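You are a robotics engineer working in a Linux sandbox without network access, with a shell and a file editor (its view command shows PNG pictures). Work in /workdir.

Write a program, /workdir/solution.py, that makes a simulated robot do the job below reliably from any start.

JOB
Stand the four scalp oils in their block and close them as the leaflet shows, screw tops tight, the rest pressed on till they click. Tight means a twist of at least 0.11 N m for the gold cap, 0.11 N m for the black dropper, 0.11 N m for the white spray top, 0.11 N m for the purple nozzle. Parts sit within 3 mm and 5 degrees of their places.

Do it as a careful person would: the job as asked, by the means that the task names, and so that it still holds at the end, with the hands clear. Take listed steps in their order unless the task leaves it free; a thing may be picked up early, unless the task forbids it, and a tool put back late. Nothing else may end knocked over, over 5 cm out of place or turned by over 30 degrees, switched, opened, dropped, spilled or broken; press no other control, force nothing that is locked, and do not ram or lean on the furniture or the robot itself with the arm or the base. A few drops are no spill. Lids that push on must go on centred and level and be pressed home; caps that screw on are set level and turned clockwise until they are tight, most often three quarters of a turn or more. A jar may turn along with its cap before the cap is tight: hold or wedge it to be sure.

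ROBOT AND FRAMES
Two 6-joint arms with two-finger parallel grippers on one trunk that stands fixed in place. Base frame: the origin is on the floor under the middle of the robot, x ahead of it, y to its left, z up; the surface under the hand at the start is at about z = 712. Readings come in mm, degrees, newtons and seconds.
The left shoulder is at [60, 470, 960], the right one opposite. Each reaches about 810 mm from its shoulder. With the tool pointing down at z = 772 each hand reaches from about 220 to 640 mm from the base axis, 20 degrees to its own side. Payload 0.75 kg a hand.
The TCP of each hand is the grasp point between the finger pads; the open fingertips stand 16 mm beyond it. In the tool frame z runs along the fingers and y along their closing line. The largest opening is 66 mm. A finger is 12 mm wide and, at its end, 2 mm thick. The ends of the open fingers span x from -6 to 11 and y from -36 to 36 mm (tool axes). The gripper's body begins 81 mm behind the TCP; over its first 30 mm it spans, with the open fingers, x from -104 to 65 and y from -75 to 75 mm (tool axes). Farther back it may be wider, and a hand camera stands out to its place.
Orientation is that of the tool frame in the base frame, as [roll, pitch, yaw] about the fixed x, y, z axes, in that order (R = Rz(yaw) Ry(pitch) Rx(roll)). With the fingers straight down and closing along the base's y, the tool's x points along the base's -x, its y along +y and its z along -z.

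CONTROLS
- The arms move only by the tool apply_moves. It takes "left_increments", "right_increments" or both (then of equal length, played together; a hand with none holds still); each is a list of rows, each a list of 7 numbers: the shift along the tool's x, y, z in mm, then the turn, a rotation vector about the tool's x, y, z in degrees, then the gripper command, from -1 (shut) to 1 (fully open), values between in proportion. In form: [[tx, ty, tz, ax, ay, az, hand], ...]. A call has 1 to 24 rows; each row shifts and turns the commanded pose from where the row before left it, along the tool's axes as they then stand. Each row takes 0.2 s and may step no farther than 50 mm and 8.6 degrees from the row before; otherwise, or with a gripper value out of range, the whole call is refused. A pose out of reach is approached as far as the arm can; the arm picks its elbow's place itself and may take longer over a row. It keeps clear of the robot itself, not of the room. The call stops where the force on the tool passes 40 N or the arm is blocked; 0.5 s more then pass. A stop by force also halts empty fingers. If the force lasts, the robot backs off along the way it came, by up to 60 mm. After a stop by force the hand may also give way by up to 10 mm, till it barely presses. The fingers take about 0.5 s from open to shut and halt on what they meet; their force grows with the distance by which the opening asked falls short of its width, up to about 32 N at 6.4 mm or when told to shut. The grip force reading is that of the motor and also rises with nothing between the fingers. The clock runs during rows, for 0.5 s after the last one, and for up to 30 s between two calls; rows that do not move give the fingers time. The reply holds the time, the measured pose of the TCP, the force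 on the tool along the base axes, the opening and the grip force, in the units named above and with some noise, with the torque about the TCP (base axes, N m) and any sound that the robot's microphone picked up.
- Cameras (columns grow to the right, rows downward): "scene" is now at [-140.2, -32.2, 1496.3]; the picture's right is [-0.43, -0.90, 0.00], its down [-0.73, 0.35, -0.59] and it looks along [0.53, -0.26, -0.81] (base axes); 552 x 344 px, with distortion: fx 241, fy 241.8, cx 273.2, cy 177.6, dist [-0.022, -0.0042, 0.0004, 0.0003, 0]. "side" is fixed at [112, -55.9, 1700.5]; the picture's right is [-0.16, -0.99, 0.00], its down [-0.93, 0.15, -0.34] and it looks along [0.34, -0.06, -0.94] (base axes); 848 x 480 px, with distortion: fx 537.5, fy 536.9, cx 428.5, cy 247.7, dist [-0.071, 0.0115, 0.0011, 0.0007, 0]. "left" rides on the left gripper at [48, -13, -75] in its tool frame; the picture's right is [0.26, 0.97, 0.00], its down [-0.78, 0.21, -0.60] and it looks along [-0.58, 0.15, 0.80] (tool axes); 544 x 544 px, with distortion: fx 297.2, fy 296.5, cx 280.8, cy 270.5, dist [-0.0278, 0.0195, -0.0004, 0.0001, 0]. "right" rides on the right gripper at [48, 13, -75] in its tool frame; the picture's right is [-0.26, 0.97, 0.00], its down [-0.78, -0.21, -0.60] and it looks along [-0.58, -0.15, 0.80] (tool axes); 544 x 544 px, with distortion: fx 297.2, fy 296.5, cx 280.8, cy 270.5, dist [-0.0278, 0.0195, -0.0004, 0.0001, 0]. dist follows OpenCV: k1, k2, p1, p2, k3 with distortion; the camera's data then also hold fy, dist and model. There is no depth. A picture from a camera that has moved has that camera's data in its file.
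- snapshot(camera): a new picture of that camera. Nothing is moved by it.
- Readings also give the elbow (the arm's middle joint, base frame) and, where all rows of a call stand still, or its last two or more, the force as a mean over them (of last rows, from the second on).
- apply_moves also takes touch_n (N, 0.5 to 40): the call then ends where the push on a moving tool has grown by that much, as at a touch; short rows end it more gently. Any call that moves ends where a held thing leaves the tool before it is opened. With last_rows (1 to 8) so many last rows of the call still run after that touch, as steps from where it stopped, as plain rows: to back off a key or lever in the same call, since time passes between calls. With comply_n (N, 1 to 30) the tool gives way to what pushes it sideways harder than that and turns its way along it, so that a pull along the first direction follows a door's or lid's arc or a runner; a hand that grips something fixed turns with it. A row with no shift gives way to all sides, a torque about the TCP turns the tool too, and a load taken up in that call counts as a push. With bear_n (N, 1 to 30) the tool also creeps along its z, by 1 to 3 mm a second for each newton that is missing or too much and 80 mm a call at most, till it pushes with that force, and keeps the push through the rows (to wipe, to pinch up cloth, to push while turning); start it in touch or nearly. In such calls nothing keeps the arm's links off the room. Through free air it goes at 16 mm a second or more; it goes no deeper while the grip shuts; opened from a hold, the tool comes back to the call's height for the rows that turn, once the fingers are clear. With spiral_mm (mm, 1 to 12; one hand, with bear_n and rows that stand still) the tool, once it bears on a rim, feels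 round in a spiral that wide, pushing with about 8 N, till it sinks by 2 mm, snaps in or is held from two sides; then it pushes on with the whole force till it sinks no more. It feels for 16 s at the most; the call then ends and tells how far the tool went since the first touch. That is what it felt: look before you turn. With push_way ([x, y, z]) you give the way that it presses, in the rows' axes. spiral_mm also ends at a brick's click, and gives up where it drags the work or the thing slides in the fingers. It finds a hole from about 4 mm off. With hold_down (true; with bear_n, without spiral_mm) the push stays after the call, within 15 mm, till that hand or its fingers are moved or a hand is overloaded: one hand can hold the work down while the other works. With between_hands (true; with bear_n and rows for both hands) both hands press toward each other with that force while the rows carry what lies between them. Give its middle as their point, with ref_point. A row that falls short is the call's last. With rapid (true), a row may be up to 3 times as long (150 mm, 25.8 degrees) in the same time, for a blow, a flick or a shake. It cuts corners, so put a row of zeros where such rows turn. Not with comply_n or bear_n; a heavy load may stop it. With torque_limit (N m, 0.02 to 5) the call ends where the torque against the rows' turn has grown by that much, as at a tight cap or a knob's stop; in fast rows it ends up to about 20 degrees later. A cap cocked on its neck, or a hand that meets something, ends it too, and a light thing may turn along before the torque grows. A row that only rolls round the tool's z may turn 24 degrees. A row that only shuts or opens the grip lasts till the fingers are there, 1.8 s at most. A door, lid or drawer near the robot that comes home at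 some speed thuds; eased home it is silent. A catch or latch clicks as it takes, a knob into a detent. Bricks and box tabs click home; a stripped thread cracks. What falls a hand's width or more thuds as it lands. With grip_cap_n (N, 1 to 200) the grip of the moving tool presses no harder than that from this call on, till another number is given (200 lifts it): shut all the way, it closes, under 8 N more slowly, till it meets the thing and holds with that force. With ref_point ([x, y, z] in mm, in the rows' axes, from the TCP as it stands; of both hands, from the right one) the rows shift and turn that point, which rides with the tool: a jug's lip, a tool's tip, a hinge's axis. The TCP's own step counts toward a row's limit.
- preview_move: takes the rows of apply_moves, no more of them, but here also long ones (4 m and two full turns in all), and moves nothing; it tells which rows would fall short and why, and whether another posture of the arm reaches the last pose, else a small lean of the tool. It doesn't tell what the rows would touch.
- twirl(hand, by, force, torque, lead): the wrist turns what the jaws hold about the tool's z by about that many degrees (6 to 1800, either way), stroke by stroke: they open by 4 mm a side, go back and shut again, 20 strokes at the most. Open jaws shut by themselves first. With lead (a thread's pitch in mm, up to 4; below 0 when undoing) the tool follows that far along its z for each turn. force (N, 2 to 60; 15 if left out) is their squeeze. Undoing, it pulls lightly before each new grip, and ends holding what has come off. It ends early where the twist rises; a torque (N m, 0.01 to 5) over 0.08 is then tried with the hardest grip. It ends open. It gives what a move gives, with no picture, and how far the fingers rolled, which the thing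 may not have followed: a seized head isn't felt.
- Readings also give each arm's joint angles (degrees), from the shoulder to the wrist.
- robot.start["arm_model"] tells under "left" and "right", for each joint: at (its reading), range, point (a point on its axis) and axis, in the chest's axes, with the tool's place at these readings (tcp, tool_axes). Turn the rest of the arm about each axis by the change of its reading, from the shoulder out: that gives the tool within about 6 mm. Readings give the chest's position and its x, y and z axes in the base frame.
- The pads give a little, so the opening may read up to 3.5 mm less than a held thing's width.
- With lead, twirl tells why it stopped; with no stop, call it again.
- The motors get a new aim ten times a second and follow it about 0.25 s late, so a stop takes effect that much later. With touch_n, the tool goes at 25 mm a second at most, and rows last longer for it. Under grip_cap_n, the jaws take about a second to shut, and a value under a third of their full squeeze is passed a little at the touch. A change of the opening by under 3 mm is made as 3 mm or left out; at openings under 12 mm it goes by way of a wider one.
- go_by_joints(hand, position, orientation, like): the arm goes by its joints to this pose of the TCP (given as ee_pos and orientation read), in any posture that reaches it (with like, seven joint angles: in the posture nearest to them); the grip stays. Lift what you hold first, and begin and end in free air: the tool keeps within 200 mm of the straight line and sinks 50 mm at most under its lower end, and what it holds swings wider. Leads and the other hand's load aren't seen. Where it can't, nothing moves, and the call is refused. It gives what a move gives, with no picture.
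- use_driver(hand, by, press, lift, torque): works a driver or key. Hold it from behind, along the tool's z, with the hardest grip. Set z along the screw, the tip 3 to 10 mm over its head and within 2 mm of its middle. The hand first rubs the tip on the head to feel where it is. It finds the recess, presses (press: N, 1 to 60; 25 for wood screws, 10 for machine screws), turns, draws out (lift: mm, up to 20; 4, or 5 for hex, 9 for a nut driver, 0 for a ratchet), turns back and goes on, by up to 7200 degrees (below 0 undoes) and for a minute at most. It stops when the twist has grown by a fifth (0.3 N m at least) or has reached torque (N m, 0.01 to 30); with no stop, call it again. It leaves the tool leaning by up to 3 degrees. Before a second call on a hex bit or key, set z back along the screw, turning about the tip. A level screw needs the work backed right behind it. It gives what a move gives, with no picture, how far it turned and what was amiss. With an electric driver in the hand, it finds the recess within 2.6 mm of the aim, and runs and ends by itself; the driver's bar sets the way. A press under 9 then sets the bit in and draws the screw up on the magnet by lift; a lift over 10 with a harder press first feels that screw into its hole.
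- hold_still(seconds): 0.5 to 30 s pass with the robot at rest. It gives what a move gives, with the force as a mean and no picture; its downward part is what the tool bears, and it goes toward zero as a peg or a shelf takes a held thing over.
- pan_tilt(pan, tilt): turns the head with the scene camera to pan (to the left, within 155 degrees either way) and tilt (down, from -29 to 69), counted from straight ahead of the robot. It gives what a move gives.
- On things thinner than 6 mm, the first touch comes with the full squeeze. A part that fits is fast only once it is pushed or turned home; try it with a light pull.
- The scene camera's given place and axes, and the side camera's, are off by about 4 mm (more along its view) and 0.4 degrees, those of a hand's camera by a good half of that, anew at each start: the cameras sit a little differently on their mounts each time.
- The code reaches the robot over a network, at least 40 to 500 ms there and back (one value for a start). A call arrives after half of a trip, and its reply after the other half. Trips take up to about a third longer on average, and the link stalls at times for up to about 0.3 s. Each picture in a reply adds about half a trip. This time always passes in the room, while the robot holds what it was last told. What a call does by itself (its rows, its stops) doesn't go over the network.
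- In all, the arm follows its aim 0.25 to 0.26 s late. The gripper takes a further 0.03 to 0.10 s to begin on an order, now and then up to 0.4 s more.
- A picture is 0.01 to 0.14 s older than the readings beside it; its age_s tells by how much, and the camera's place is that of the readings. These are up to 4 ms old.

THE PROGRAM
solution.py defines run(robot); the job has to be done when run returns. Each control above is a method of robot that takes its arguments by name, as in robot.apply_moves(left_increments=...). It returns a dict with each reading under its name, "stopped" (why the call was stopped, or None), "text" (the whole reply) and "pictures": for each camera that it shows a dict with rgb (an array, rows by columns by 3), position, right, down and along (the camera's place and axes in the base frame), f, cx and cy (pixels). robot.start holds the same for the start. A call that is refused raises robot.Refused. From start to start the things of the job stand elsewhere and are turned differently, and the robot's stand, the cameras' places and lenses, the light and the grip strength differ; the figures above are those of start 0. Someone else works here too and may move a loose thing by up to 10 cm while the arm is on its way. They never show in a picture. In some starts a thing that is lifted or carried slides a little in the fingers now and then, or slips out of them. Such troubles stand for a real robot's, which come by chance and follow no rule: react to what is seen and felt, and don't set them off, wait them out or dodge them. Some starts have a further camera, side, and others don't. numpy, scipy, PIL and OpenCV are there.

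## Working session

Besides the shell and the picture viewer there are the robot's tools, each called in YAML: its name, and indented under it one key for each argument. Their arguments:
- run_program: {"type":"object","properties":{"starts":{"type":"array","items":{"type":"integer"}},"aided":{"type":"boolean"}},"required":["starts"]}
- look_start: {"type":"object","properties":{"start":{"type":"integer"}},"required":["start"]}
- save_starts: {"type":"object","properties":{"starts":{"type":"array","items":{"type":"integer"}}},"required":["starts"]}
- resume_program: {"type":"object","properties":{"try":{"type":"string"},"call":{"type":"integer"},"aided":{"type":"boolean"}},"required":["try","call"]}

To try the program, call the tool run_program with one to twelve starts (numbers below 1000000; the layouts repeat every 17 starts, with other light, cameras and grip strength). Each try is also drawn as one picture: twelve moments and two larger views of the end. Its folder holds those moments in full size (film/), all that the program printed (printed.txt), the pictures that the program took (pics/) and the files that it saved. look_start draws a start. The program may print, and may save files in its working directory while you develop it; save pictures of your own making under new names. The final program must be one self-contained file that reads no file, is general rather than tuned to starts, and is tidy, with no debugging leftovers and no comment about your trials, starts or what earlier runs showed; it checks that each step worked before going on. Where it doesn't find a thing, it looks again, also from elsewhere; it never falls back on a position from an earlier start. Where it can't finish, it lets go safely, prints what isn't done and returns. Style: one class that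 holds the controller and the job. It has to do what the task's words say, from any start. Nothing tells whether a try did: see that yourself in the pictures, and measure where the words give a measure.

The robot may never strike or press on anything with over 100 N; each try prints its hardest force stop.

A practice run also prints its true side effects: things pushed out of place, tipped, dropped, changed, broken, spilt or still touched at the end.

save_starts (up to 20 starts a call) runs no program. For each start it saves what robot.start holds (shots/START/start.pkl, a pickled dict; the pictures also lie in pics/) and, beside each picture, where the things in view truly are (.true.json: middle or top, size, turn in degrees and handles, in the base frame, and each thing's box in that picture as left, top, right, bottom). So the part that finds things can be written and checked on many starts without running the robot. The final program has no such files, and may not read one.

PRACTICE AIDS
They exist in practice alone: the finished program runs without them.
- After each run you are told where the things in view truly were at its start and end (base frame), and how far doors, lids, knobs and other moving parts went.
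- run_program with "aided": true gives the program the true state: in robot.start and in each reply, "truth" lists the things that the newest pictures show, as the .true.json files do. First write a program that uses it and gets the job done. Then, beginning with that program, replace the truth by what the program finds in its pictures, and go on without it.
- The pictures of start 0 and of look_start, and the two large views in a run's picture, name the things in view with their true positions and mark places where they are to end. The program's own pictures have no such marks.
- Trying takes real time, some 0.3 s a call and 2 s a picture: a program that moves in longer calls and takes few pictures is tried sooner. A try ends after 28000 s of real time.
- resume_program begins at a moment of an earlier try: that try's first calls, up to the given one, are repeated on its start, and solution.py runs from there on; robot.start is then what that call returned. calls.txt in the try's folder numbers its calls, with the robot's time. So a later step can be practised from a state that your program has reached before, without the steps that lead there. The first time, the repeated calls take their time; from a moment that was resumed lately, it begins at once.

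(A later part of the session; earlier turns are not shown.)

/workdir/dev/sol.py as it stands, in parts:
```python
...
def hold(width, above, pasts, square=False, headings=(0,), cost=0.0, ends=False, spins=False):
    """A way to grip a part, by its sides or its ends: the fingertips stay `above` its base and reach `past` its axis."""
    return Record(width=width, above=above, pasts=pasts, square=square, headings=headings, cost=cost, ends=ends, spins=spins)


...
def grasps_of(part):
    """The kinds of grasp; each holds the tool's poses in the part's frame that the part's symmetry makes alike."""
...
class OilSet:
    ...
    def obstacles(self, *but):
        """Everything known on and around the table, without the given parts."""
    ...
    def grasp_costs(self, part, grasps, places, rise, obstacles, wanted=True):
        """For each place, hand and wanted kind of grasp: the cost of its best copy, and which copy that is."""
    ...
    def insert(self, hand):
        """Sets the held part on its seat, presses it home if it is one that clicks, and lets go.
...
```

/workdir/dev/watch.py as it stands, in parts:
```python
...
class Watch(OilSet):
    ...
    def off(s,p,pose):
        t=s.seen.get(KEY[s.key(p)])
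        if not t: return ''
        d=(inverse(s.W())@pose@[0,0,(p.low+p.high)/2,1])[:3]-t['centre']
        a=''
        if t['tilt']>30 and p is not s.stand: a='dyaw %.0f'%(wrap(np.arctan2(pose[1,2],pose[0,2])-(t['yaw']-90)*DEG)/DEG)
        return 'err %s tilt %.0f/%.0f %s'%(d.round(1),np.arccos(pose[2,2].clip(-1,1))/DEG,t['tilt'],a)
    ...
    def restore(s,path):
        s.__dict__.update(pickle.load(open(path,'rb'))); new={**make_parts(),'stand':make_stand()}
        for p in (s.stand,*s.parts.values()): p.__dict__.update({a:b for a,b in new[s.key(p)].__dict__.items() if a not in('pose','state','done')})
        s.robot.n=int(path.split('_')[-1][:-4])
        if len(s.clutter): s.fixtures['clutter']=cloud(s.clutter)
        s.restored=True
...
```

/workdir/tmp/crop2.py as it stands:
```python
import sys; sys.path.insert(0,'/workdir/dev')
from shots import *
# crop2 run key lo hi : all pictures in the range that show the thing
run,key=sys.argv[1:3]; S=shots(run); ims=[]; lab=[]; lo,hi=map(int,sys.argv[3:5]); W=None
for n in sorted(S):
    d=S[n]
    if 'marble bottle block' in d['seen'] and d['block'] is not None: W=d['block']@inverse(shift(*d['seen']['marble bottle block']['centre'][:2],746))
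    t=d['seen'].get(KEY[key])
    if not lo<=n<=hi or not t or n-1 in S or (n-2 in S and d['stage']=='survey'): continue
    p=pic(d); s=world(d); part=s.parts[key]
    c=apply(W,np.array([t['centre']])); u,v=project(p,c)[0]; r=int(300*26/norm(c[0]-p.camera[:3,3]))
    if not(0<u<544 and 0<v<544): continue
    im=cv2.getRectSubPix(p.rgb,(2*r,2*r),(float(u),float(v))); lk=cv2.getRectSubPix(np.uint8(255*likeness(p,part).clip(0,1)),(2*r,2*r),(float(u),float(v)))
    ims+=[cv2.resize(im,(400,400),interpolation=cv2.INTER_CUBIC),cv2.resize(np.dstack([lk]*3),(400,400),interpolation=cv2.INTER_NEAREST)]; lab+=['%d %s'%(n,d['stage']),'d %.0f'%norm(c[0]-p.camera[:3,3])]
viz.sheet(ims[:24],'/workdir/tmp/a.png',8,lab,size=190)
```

View /workdir/tmp/a.png

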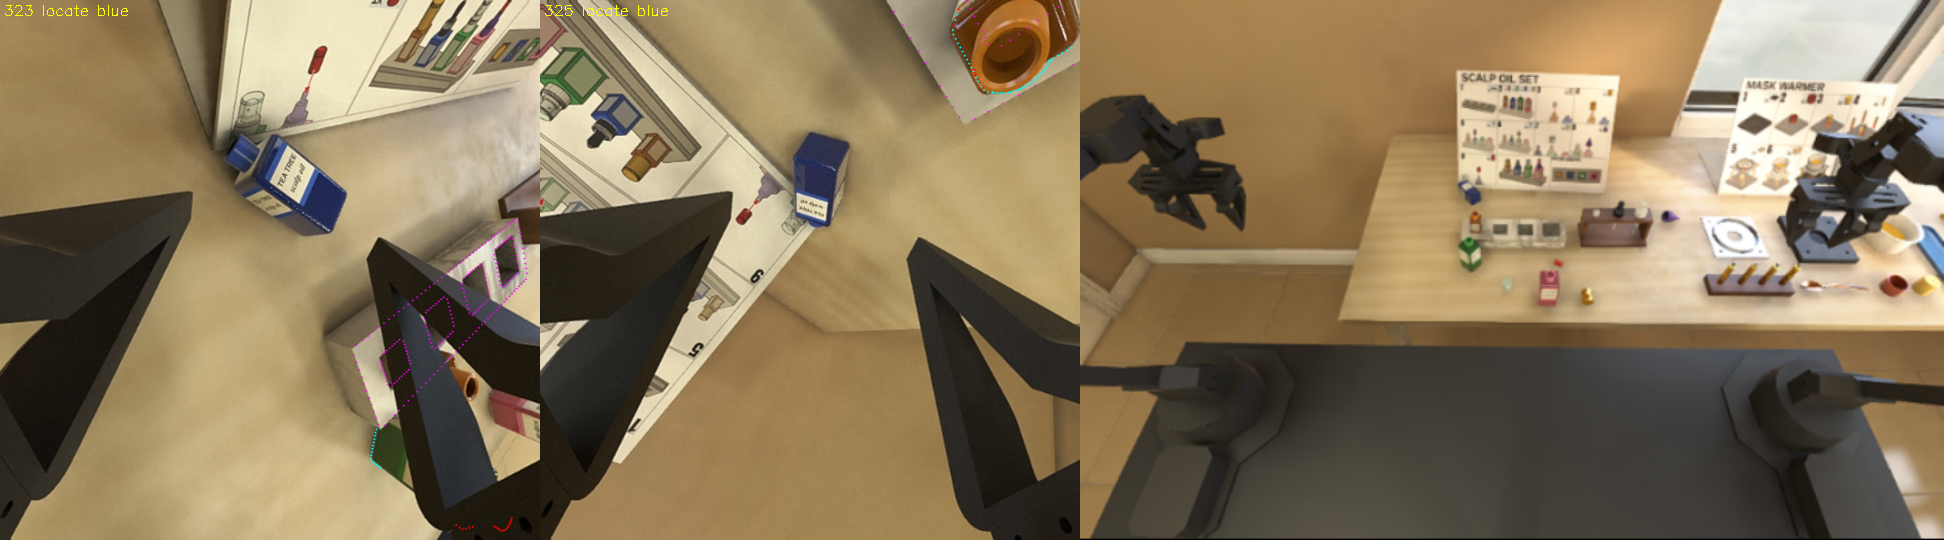

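```bash
cd /workdir; cat > tmp/pl.py <<'EOF'
import sys; sys.path.insert(0,'/workdir/dev')
from shots import *
def restored(run,n):
    os.chdir('/workdir/tmp'); s=Watch(Record(start=off.st,Refused=Exception)); s.restore(f'/workdir/runs/{run}/state_{n}.pkl'); return s
import os
if __name__=='__main__':
    s=restored('036_start85',325); p=s.parts['blue']
    def best(obs):
        G=grasps_of(p); c,_=s.grasp_costs(p,G,[p.pose],45,obs); h,k=np.unravel_index(c[0].argmin(),c[0].shape); return round(c.min(),1),HANDS[h],G[k].hold.above,round(G[k].lean/DEG)
    obs=s.obstacles(p); print(best(obs),best([o for o in obs if o.field is None]))
    H=p.holds
    for above in (30,20,12,6):
        p.holds=[hold(34,above,(9,),square=True)]; print(above,best(obs),best([o for o in obs if o.field is None]))
EOF
python3 tmp/pl.py; grep -a -B8 "left the fingers" runs/027_start34/log.txt | cut -c1-120 | grep -a "plan\|off"; cat runs/0{28,31,33,34,35,36}*/log.txt | grep -a " plan \(brown\|blue\|green\|pink\)" | awk '{print ($8<25?"neck":"body")}' | sort | uniq -c; cat runs/0{28,31,33,34,35,36}*/log.txt | grep -a -A8 " plan \(brown\|blue\|green\|pink\).* w \(18\|20\|22\) " | grep -a "plan\|picked" | awk '/plan/{printf "%s %s %s ", $3,$4,$6} /picked/{printf "gap %s; ", $4}'
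```

```text
(np.float64(inf), 'left', 42, -135) (np.float64(inf), 'left', 42, -135)
30 (np.float64(inf), 'left', 30, -135) (np.float64(inf), 'left', 30, -135)
20 (np.float64(inf), 'left', 20, -135) (np.float64(inf), 'left', 20, -135)
12 (np.float64(inf), 'left', 12, -135) (np.float64(inf), 'left', 12, -135)
6 (np.float64(inf), 'left', 6, -135) (np.float64(inf), 'left', 6, -135)
419/725 plan blue left lean 40 w 34 set [547.  32. 720.] cost 6.2 0.1s
420/727     off left 0.7 [-1.8 -2.3  2. ] [-13.  51.  63. -42.  62. 102.]
    195 body
     13 neck
pink left 35 gap 21.0; pink left 40 gap 21.0; pink right 60 gap 20.8; blue left 50 gap 17.2; pink left 35 gap 21.1; pink left 40 gap 20.9; pink left 40 gap 21.1; pink right 65 gap 21.3; blue left 50 gap 17.3; pink left 40 gap 21.1; pink left 40 gap 21.3; pink right 60 gap 20.9; blue left 50 
```

run_program:
  starts: [90,91,92,93,94,95,96,97]
  aided: true

```text
start 90: the program ran to its end; ended at 1476 s after 884 calls; force stops 0; side effects: none; picture: runs/037_start90/film.png
truly, at the start (base frame, mm): brown square bottle middle [444.0, 304.0, 752.0], turned 31.0 degrees; blue square bottle middle [570.0, 216.0, 752.0], turned 146.0 degrees; green square bottle middle [618.0, 338.0, 760.0], turned -14.0 degrees; pink square bottle middle [317.0, 157.0, 762.0], turned -107.0 degrees; roller ball plug middle [409.0, -142.0, 795.0], turned 13.0 degrees; gold cap middle [590.0, 107.0, 724.0], turned -65.0 degrees; black dropper middle [422.0, -196.0, 787.0], turned 13.0 degrees; white spray top middle [435.0, -249.0, 776.0], turned 13.0 degrees; clear spray cover middle [313.0, 62.0, 724.0], turned 140.0 degrees; purple nozzle middle [290.0, -161.0, 723.0], turned -65.0 degrees; red tip cap middle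 [530.0, -261.0, 719.0], turned 71.0 degrees; dropper stand middle [422.0, -196.0, 752.0], turned -77.0 degrees; marble bottle block middle [446.0, 90.0, 729.0], turned -90.0 degrees; brass leg middle [296.0, -400.0, 765.0], turned 0.0 degrees; brass leg middle [296.0, -450.0, 765.0], turned 0.0 degrees
truly, at the end (base frame, mm): brown square bottle middle [446.0, 186.0, 760.0], turned -2.0 degrees; blue square bottle middle [446.0, 124.0, 760.0], turned 88.0 degrees; green square bottle middle [446.0, 60.0, 768.0], turned -92.0 degrees; pink square bottle middle [446.0, -6.0, 770.0], turned 178.0 degrees; roller ball plug middle [446.0, 186.0, 803.0], turned 92.0 degrees; gold cap middle [446.0, 186.0, 803.0], turned 118.0 degrees; black dropper middle [446.0, 124.0, 782.0], turned -58.0 degrees; white spray top middle [446.0, 60.0, 787.0], turned 178.0 degrees; clear spray cover middle [446.0, 60.0, 832.0], turned -160.0 degrees; purple nozzle middle [446.0, -6.0, 831.0], turned -58.0 degrees; red tip cap middle [446.0, -6.0, 850.0], turned 82.0 degrees; brass leg middle [296.0, -500.0, 765.0], turned 0.0 degrees; brass leg middle [296.0, -450.0, 765.0], turned 0.0 degrees; brass leg middle [296.0, -550.0, 765.0], turned 0.0 degrees; brass leg middle [296.0, -400.0, 765.0], turned 0.0 degrees; leg block middle [296.0, -475.0, 722.0], turned -90.0 degrees
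All four oils stand closed in their block.
calls 884 pics 200 sim 1475.6 real 774 cpu 110

start 91: the program ran to its end; ended at 1589 s after 1020 calls; force stops 0; side effects: none; picture: runs/037_start91/film.png
truly, at the start (base frame, mm): brown square bottle middle [322.0, 32.0, 752.0], turned -76.0 degrees; blue square bottle middle [537.0, 281.0, 752.0], turned -164.0 degrees; green square bottle middle [363.0, 275.0, 760.0], turned -98.0 degrees; pink square bottle middle [350.0, 193.0, 762.0], turned -15.0 degrees; roller ball plug middle [504.0, -145.0, 795.0], turned -10.0 degrees; gold cap middle [367.0, -58.0, 724.0], turned -25.0 degrees; black dropper middle [494.0, -199.0, 787.0], turned -10.0 degrees; white spray top middle [484.0, -253.0, 776.0], turned -10.0 degrees; clear spray cover middle [405.0, -311.0, 724.0], turned -111.0 degrees; purple nozzle middle [631.0, -88.0, 723.0], turned -116.0 degrees; red tip cap middle [384.0, 106.0, 719.0], turned -109.0 degrees; dropper stand middle [494.0, -199.0, 752.0], turned -100.0 degrees; marble bottle block middle [496.0, 40.0, 729.0], turned -90.0 degrees; brass leg middle [346.0, -450.0, 765.0], turned 0.0 degrees; brass leg middle [346.0, -500.0, 765.0], turned 0.0 degrees
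truly, at the end (base frame, mm): brown square bottle middle [496.0, 136.0, 760.0], turned -3.0 degrees; blue square bottle middle [496.0, 75.0, 760.0], turned -180.0 degrees; green square bottle middle [496.0, 10.0, 768.0], turned -92.0 degrees; pink square bottle middle [496.0, -56.0, 770.0], turned 88.0 degrees; roller ball plug middle [496.0, 136.0, 803.0], turned -33.0 degrees; gold cap middle [496.0, 136.0, 803.0], turned -32.0 degrees; black dropper middle [496.0, 75.0, 782.0], turned -100.0 degrees; white spray top middle [496.0, 10.0, 787.0], turned -112.0 degrees; clear spray cover middle [496.0, 10.0, 832.0], turned -146.0 degrees; purple nozzle middle [496.0, -56.0, 831.0], turned -61.0 degrees; red tip cap middle [496.0, -56.0, 850.0], turned 68.0 degrees; brass leg middle [346.0, -500.0, 765.0], turned 0.0 degrees; brass leg middle [346.0, -450.0, 765.0], turned 0.0 degrees; brass leg middle [346.0, -550.0, 765.0], turned 0.0 degrees; brass leg middle [346.0, -600.0, 765.0], turned 0.0 degrees; leg block middle [346.0, -525.0, 722.0], turned -90.0 degrees
All four oils stand closed in their block.
calls 1020 pics 238 sim 1589.4 real 828 cpu 132

start 92: the program ran to its end; ended at 1681 s after 998 calls; force stops 0; side effects: none; picture: runs/037_start92/film.png
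truly, at the start (base frame, mm): brown square bottle middle [369.0, 146.0, 752.0], turned -36.0 degrees; blue square bottle middle [418.0, 417.0, 752.0], turned -104.0 degrees; green square bottle middle [606.0, 77.0, 760.0], turned 32.0 degrees; pink square bottle middle [365.0, 303.0, 762.0], turned -36.0 degrees; roller ball plug middle [416.0, -48.0, 795.0], turned -7.0 degrees; gold cap middle [541.0, 48.0, 724.0], turned 103.0 degrees; black dropper middle [410.0, -103.0, 787.0], turned -7.0 degrees; white spray top middle [403.0, -158.0, 776.0], turned -7.0 degrees; clear spray cover middle [504.0, -33.0, 724.0], turned -7.0 degrees; purple nozzle middle [247.0, -28.0, 723.0], turned 153.0 degrees; red tip cap middle [275.0, -124.0, 719.0], turned -71.0 degrees; dropper stand middle [410.0, -103.0, 752.0], turned -97.0 degrees; brass leg middle [296.0, -350.0, 765.0], turned 0.0 degrees; marble bottle block middle [446.0, 140.0, 729.0], turned -90.0 degrees; brass leg middle [296.0, -400.0, 765.0], turned 0.0 degrees; brass leg middle [296.0, -450.0, 765.0], turned 0.0 degrees
truly, at the end (base frame, mm): brown square bottle middle [446.0, 236.0, 760.0], turned -2.0 degrees; blue square bottle middle [446.0, 174.0, 760.0], turned -92.0 degrees; green square bottle middle [446.0, 109.0, 768.0], turned -1.0 degrees; pink square bottle middle [446.0, 44.0, 770.0], turned -92.0 degrees; roller ball plug middle [446.0, 236.0, 803.0], turned -21.0 degrees; gold cap middle [446.0, 236.0, 803.0], turned -24.0 degrees; black dropper middle [446.0, 174.0, 782.0], turned -118.0 degrees; white spray top middle [446.0, 109.0, 787.0], turned 139.0 degrees; clear spray cover middle [446.0, 109.0, 832.0], turned -29.0 degrees; purple nozzle middle [446.0, 44.0, 831.0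], turned -73.0 degrees; red tip cap middle [446.0, 44.0, 850.0], turned 109.0 degrees; brass leg middle [296.0, -500.0, 765.0], turned 0.0 degrees; brass leg middle [296.0, -450.0, 765.0], turned 0.0 degrees; brass leg middle [296.0, -400.0, 765.0], turned 0.0 degrees; brass leg middle [296.0, -350.0, 765.0], turned 0.0 degrees; leg block middle [296.0, -425.0, 722.0], turned -90.0 degrees
All four oils stand closed in their block.
calls 998 pics 252 sim 1680.6 real 869 cpu 141

start 93: the program ran to its end; ended at 1373 s after 905 calls; force stops 0; side effects: none; picture: runs/037_start93/film.png
truly, at the start (base frame, mm): brown square bottle middle [412.0, 317.0, 752.0], turned -52.0 degrees; blue square bottle middle [355.0, 238.0, 752.0], turned -47.0 degrees; green square bottle middle [593.0, 131.0, 760.0], turned 26.0 degrees; pink square bottle middle [527.0, 303.0, 762.0], turned 35.0 degrees; roller ball plug middle [504.0, -107.0, 795.0], turned 2.0 degrees; gold cap middle [388.0, -327.0, 724.0], turned 17.0 degrees; black dropper middle [506.0, -162.0, 787.0], turned 2.0 degrees; white spray top middle [508.0, -217.0, 776.0], turned 2.0 degrees; clear spray cover middle [402.0, -243.0, 724.0], turned -43.0 degrees; purple nozzle middle [378.0, -129.0, 723.0], turned 67.0 degrees; red tip cap middle [340.0, -31.0, 719.0], turned 80.0 degrees; marble bottle block middle [446.0, 90.0, 729.0], turned -90.0 degrees; dropper stand middle [506.0, -162.0, 752.0], turned -88.0 degrees; brass leg middle [296.0, -400.0, 765.0], turned 0.0 degrees; brass leg middle [296.0, -450.0, 765.0], turned 0.0 degrees; leaflet middle [744.0, 107.0, 845.0], turned -91.0 degrees
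truly, at the end (base frame, mm): brown square bottle middle [446.0, 185.0, 760.0], turned -90.0 degrees; blue square bottle middle [446.0, 124.0, 760.0], turned -92.0 degrees; green square bottle middle [446.0, 60.0, 768.0], turned -2.0 degrees; pink square bottle middle [446.0, -6.0, 770.0], turned -1.0 degrees; roller ball plug middle [446.0, 185.0, 803.0], turned 74.0 degrees; gold cap middle [446.0, 185.0, 803.0], turned -39.0 degrees; black dropper middle [446.0, 124.0, 782.0], turned -113.0 degrees; white spray top middle [446.0, 60.0, 787.0], turned 143.0 degrees; clear spray cover middle [446.0, 60.0, 832.0], turned 28.0 degrees; purple nozzle middle [446.0, -6.0, 831.0], turned -89.0 degrees; red tip cap middle [446.0, -6.0, 850.0], turned 93.0 degrees; brass leg middle [296.0, -500.0, 765.0], turned 0.0 degrees; brass leg middle [296.0, -450.0, 765.0], turned 0.0 degrees; brass leg middle [296.0, -550.0, 765.0], turned 0.0 degrees; brass leg middle [296.0, -400.0, 765.0], turned 0.0 degrees; leg block middle [296.0, -475.0, 722.0], turned -90.0 degrees
All four oils stand closed in their block.
calls 905 pics 205 sim 1373.2 real 757 cpu 115

start 94: the program ran to its end; ended at 1296 s after 900 calls; force stops 0; side effects: none; picture: runs/037_start94/film.png
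truly, at the start (base frame, mm): brown square bottle middle [339.0, 178.0, 752.0], turned -4.0 degrees; blue square bottle middle [401.0, 491.0, 752.0], turned 129.0 degrees; green square bottle middle [241.0, 181.0, 760.0], turned 70.0 degrees; pink square bottle middle [339.0, 261.0, 762.0], turned 8.0 degrees; roller ball plug middle [509.0, -11.0, 795.0], turned -7.0 degrees; gold cap middle [552.0, 197.0, 724.0], turned -137.0 degrees; black dropper middle [502.0, -65.0, 787.0], turned -7.0 degrees; white spray top middle [495.0, -120.0, 776.0], turned -7.0 degrees; clear spray cover middle [522.0, 87.0, 724.0], turned -99.0 degrees; purple nozzle middle [235.0, 108.0, 723.0], turned -79.0 degrees; red tip cap middle [595.0, -178.0, 719.0], turned 17.0 degrees; marble bottle block middle [446.0, 190.0, 729.0], turned -90.0 degrees; dropper stand middle [502.0, -65.0, 752.0], turned -97.0 degrees; brass leg middle [296.0, -300.0, 765.0], turned 0.0 degrees; brass leg middle [296.0, -350.0, 765.0], turned 0.0 degrees; leaflet middle [746.0, 283.0, 845.0], turned -82.0 degrees
truly, at the end (base frame, mm): brown square bottle middle [446.0, 286.0, 760.0], turned -3.0 degrees; blue square bottle middle [446.0, 224.0, 760.0], turned 88.0 degrees; green square bottle middle [446.0, 160.0, 768.0], turned 89.0 degrees; pink square bottle middle [446.0, 94.0, 770.0], turned 89.0 degrees; roller ball plug middle [446.0, 286.0, 803.0], turned -25.0 degrees; gold cap middle [446.0, 286.0, 803.0], turned -65.0 degrees; black dropper middle [446.0, 224.0, 782.0], turned -120.0 degrees; white spray top middle [446.0, 160.0, 787.0], turned -91.0 degrees; clear spray cover middle [446.0, 160.0, 832.0], turned -49.0 degrees; purple nozzle middle [446.0, 94.0, 831.0], turned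 -57.0 degrees; red tip cap middle [446.0, 94.0, 850.0], turned 106.0 degrees; brass leg middle [296.0, -450.0, 765.0], turned 0.0 degrees; brass leg middle [296.0, -400.0, 765.0], turned 0.0 degrees; brass leg middle [296.0, -350.0, 765.0], turned 0.0 degrees; copper spoon middle [296.0, -592.0, 720.0], turned 90.0 degrees; brass leg middle [296.0, -300.0, 765.0], turned 0.0 degrees
All four oils stand closed in their block.
calls 900 pics 210 sim 1296.3 real 742 cpu 116

start 95: the program ran to its end; ended at 1215 s after 684 calls; force stops 0; side effects: none; picture: runs/037_start95/film.png
truly, at the start (base frame, mm): brown square bottle middle [237.0, 14.0, 752.0], turned -114.0 degrees; blue square bottle middle [504.0, 350.0, 752.0], turned -113.0 degrees; green square bottle middle [449.0, 444.0, 760.0], turned 98.0 degrees; pink square bottle middle [306.0, 324.0, 762.0], turned 42.0 degrees; roller ball plug middle [567.0, -119.0, 795.0], turned -19.0 degrees; gold cap middle [531.0, 17.0, 724.0], turned -53.0 degrees; black dropper middle [549.0, -171.0, 787.0], turned -19.0 degrees; white spray top middle [531.0, -223.0, 776.0], turned -19.0 degrees; clear spray cover middle [324.0, -274.0, 724.0], turned -29.0 degrees; purple nozzle middle [257.0, -96.0, 723.0], turned 62.0 degrees; red tip cap middle [359.0, -131.0, 719.0], turned -59.0 degrees; marble bottle block middle [446.0, 90.0, 729.0], turned -90.0 degrees; dropper stand middle [549.0, -171.0, 752.0], turned -109.0 degrees; brass leg middle [296.0, -400.0, 765.0], turned 0.0 degrees; brass leg middle [296.0, -450.0, 765.0], turned 0.0 degrees; brass leg middle [296.0, -500.0, 765.0], turned 0.0 degrees
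truly, at the end (base frame, mm): brown square bottle middle [446.0, 186.0, 760.0], turned -90.0 degrees; blue square bottle middle [446.0, 123.0, 760.0], turned -90.0 degrees; green square bottle middle [446.0, 59.0, 768.0], turned 90.0 degrees; pink square bottle middle [446.0, -7.0, 770.0], turned 0.0 degrees; roller ball plug middle [311.0, -26.0, 720.0], turned -14.0 degrees; gold cap middle [338.0, 209.0, 725.0], turned -29.0 degrees; black dropper middle [549.0, -171.0, 787.0], turned -19.0 degrees; white spray top middle [531.0, -223.0, 776.0], turned -19.0 degrees; clear spray cover middle [324.0, -274.0, 724.0], turned -29.0 degrees; purple nozzle middle [257.0, -96.0, 723.0], turned 62.0 degrees; red tip cap middle [359.0, -131.0, 719.0], turned -59.0 degrees; brass leg middle [296.0, -500.0, 765.0], turned 0.0 degrees; brass leg middle [296.0, -450.0, 765.0], turned 0.0 degrees; brass leg middle [296.0, -550.0, 765.0], turned 0.0 degrees; brass leg middle [296.0, -400.0, 765.0], turned 0.0 degrees; leg block middle [296.0, -475.0, 722.0], turned -90.0 degrees
746 s: the roller ball plug is not where it was
Stopped: not found: roller ball plug
Not done: roller ball plug, gold cap, black dropper, white spray top, clear spray cover, purple nozzle, red tip cap
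calls 684 pics 267 sim 1214.7 real 696 cpu 167

start 96: the program ran to its end; ended at 1549 s after 958 calls; force stops 0; side effects: none; picture: runs/037_start96/film.png
truly, at the start (base frame, mm): brown square bottle middle [376.0, 182.0, 752.0], turned -112.0 degrees; blue square bottle middle [571.0, 323.0, 752.0], turned -82.0 degrees; green square bottle middle [311.0, 144.0, 760.0], turned 75.0 degrees; pink square bottle middle [395.0, 283.0, 762.0], turned -167.0 degrees; roller ball plug middle [435.0, -237.0, 795.0], turned -7.0 degrees; gold cap middle [518.0, -305.0, 724.0], turned -103.0 degrees; black dropper middle [429.0, -292.0, 787.0], turned -7.0 degrees; white spray top middle [422.0, -346.0, 776.0], turned -7.0 degrees; clear spray cover middle [523.0, -72.0, 724.0], turned 128.0 degrees; purple nozzle middle [549.0, -139.0, 723.0], turned -18.0 degrees; red tip cap middle [364.0, 56.0, 719.0], turned -67.0 degrees; dropper stand middle [429.0, -292.0, 752.0], turned -97.0 degrees; marble bottle block middle [446.0, -10.0, 729.0], turned -90.0 degrees; brass leg middle [296.0, -500.0, 765.0], turned 0.0 degrees; brass leg middle [296.0, -550.0, 765.0], turned 0.0 degrees
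truly, at the end (base frame, mm): brown square bottle middle [446.0, 86.0, 760.0], turned -93.0 degrees; blue square bottle middle [446.0, 24.0, 760.0], turned -92.0 degrees; green square bottle middle [446.0, -40.0, 768.0], turned -92.0 degrees; pink square bottle middle [446.0, -106.0, 770.0], turned -90.0 degrees; roller ball plug middle [446.0, 86.0, 803.0], turned 146.0 degrees; gold cap middle [446.0, 86.0, 803.0], turned -39.0 degrees; black dropper middle [446.0, 24.0, 782.0], turned -123.0 degrees; white spray top middle [446.0, -40.0, 787.0], turned -138.0 degrees; clear spray cover middle [446.0, -40.0, 832.0], turned 152.0 degrees; purple nozzle middle [446.0, -106.0, 831.0], turned -30.0 degrees; red tip cap middle [446.0, -106.0, 850.0], turned 3.0 degrees; brass leg middle [296.0, -500.0, 765.0], turned 0.0 degrees; brass leg middle [296.0, -550.0, 765.0], turned 0.0 degrees; brass leg middle [296.0, -600.0, 765.0], turned 0.0 degrees; brass leg middle [296.0, -650.0, 765.0], turned 0.0 degrees; leg block middle [296.0, -575.0, 722.0], turned -90.0 degrees
All four oils stand closed in their block.
calls 958 pics 208 sim 1549.3 real 800 cpu 114

start 97: the program ran to its end; ended at 1418 s after 850 calls; force stops 0; side effects: none; picture: runs/037_start97/film.png
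truly, at the start (base frame, mm): brown square bottle middle [554.0, 313.0, 752.0], turned -77.0 degrees; blue square bottle middle [322.0, 462.0, 752.0], turned -21.0 degrees; green square bottle middle [535.0, 80.0, 760.0], turned 175.0 degrees; pink square bottle middle [467.0, 453.0, 762.0], turned -84.0 degrees; roller ball plug middle [539.0, -46.0, 795.0], turned 2.0 degrees; gold cap middle [292.0, 90.0, 724.0], turned -101.0 degrees; black dropper middle [541.0, -101.0, 787.0], turned 2.0 degrees; white spray top middle [542.0, -156.0, 776.0], turned 2.0 degrees; clear spray cover middle [246.0, -99.0, 724.0], turned -130.0 degrees; purple nozzle middle [352.0, 53.0, 723.0], turned -123.0 degrees; red tip cap middle [236.0, 74.0, 719.0], turned -134.0 degrees; marble bottle block middle [446.0, 140.0, 729.0], turned -90.0 degrees; dropper stand middle [541.0, -101.0, 752.0], turned -88.0 degrees; brass leg middle [296.0, -350.0, 765.0], turned 0.0 degrees; brass leg middle [296.0, -400.0, 765.0], turned 0.0 degrees; leaflet middle [716.0, 166.0, 845.0], turned -89.0 degrees
truly, at the end (base frame, mm): brown square bottle middle [446.0, 236.0, 760.0], turned -93.0 degrees; blue square bottle middle [446.0, 174.0, 760.0], turned -2.0 degrees; green square bottle middle [446.0, 110.0, 768.0], turned 179.0 degrees; pink square bottle middle [446.0, 44.0, 770.0], turned 178.0 degrees; roller ball plug middle [446.0, 236.0, 803.0], turned 93.0 degrees; gold cap middle [446.0, 236.0, 803.0], turned -80.0 degrees; black dropper middle [446.0, 174.0, 782.0], turned -102.0 degrees; white spray top middle [446.0, 110.0, 787.0], turned 179.0 degrees; clear spray cover middle [446.0, 110.0, 832.0], turned -108.0 degrees; purple nozzle middle [446.0, 44.0, 831.0],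 turned -107.0 degrees; red tip cap middle [446.0, 44.0, 850.0], turned 49.0 degrees; brass leg middle [296.0, -500.0, 765.0], turned 0.0 degrees; brass leg middle [296.0, -450.0, 765.0], turned 0.0 degrees; brass leg middle [296.0, -400.0, 765.0], turned 0.0 degrees; brass leg middle [296.0, -350.0, 765.0], turned 0.0 degrees; leg block middle [296.0, -425.0, 722.0], turned -90.0 degrees
All four oils stand closed in their block.
calls 850 pics 200 sim 1418.2 real 729 cpu 108
```

```bash
cd /workdir; awk '/state plug/{f=1} f' runs/037_start95/log.txt | grep -av "  off" | head -36 | cut -c1-170; python3 tmp/crop2.py 037_start95 plug 380 600
```

```text
404/704 == state plug
404/704 plan plug right lean 25 w 16 standing [315.  -9. 720.] cost 8.6 0.3s
407/712   refit s1.13 v0.82 [0.  0.2 0.2] err [0.3 0.4 0. ] tilt 0/0 
409/714   refit s1.08 v0.82 [-0.3  0.   0. ] err [0.  0.4 0. ] tilt 0/0 
411/716   refit s1.21 v0.77 [-0.1 -0.1  0.2] err [0.1 0.3 0.1] tilt 0/0 
416/723 picked gap 15.0 23.2
418/726   load s0.84 [ 0.4 -0.4  0.3]  err [ 0.1 -0.2 -0.2] tilt 1/4 
423/732     sink False 1.5:[0.3 1.2 4.4]
427/737 plan plug left lean 10 w 16 set [447. 186. 801.] cost 4.1 0.1s
430/746   refit s0.25 v1.00 [ 0.  -1.9 -0. ] err [ 5.1 14.1  3. ] tilt 0/90 dyaw 159
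430/746 FAILED Failed('the roller ball plug is not where it was') ['mount', 'mount', 'transfer', 'pick', 'pick', 'refit', 'refit']
430/746 MAKE SAFE NoneType: None
433/751 == state survey
489/831 clutter 9567 bare 378
495/841   sight plug 12 lyi [312. -24.] 0.69 5.0 | lyi [311. -27.] 0.64 5.0 | sta [311. -26.] 0.56 5.0
502/863   sight plug 2 lyi [311. -23.] 0.38 2.0 | lyi [309. -27.] 0.35 2.0 | lyi [218. -61.] 0.38 1.0
507/878   sight plug 2 sta [310. -27.] 0.44 1.9 | lyi [308. -26.] 0.43 1.8 | lyi [310. -26.] 0.43 1.8
512/891   sight plug 2 sta [310. -28.] 0.35 2.0 | lyi [310. -28.] 0.33 2.0 | lyi [203. -21.] 0.26 1.5
517/904   sight plug 2 lyi [311. -24.] 1.28 1.0 | lyi [311. -26.] 1.02 1.0 | sta [310. -29.] 0.66 1.0
517/904 located plug None False
517/904 == state survey
573/982 clutter 10389 bare 384
579/994   sight plug 12 lyi [311. -26.] 0.66 5.0 | lyi [313. -24.] 0.65 5.0 | sta [310. -26.] 0.57 5.0
584/1010   sight plug 2 lyi [310. -28.] 0.50 2.0 | sta [310. -27.] 0.46 2.0 | lyi [309. -27.] 0.40 2.0
590/1029   sight plug 2 lyi [309. -30.] 0.50 2.0 | sta [309. -28.] 0.42 2.0 | lyi [308. -28.] 0.41 2.0
595/1041   sight plug 2 lyi [311. -25.] 1.14 1.0 | lyi [311. -26.] 0.95 1.0 | sta [310. -28.] 0.78 1.0
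600/1055   sight plug 2 lyi [310. -25.] 0.53 2.0 | sta [308. -32.] 0.41 2.0 | sta [221. -87.] 0.42 1.0
600/1055 located plug None False
600/1055 == state survey
655/1137 clutter 9489 bare 379
661/1149   sight plug 12 lyi [310. -26.] 1.00 4.0 | lyi [310. -23.] 0.70 4.0 | sta [310. -26.] 0.61 4.0
666/1164   sight plug 2 lyi [310. -25.] 0.49 2.0 | sta [309. -29.] 0.35 2.0 | lyi [310. -29.] 0.32 2.0
672/1182   sight plug 2 lyi [310. -26.] 0.59 2.0 | lyi [311. -25.] 0.48 2.0 | sta [310. -28.] 0.36 2.0
677/1195   sight plug 2 lyi [310. -26.] 0.49 2.0 | lyi [311. -31.] 0.36 2.0 | sta [308. -34.] 0.34 2.0
681/1207   sight plug 2 lyi [311. -24.] 1.22 1.0 | lyi [311. -26.] 1.01 1.0 | sta [309. -30.] 0.73 1.0
681/1207 located plug None False
```

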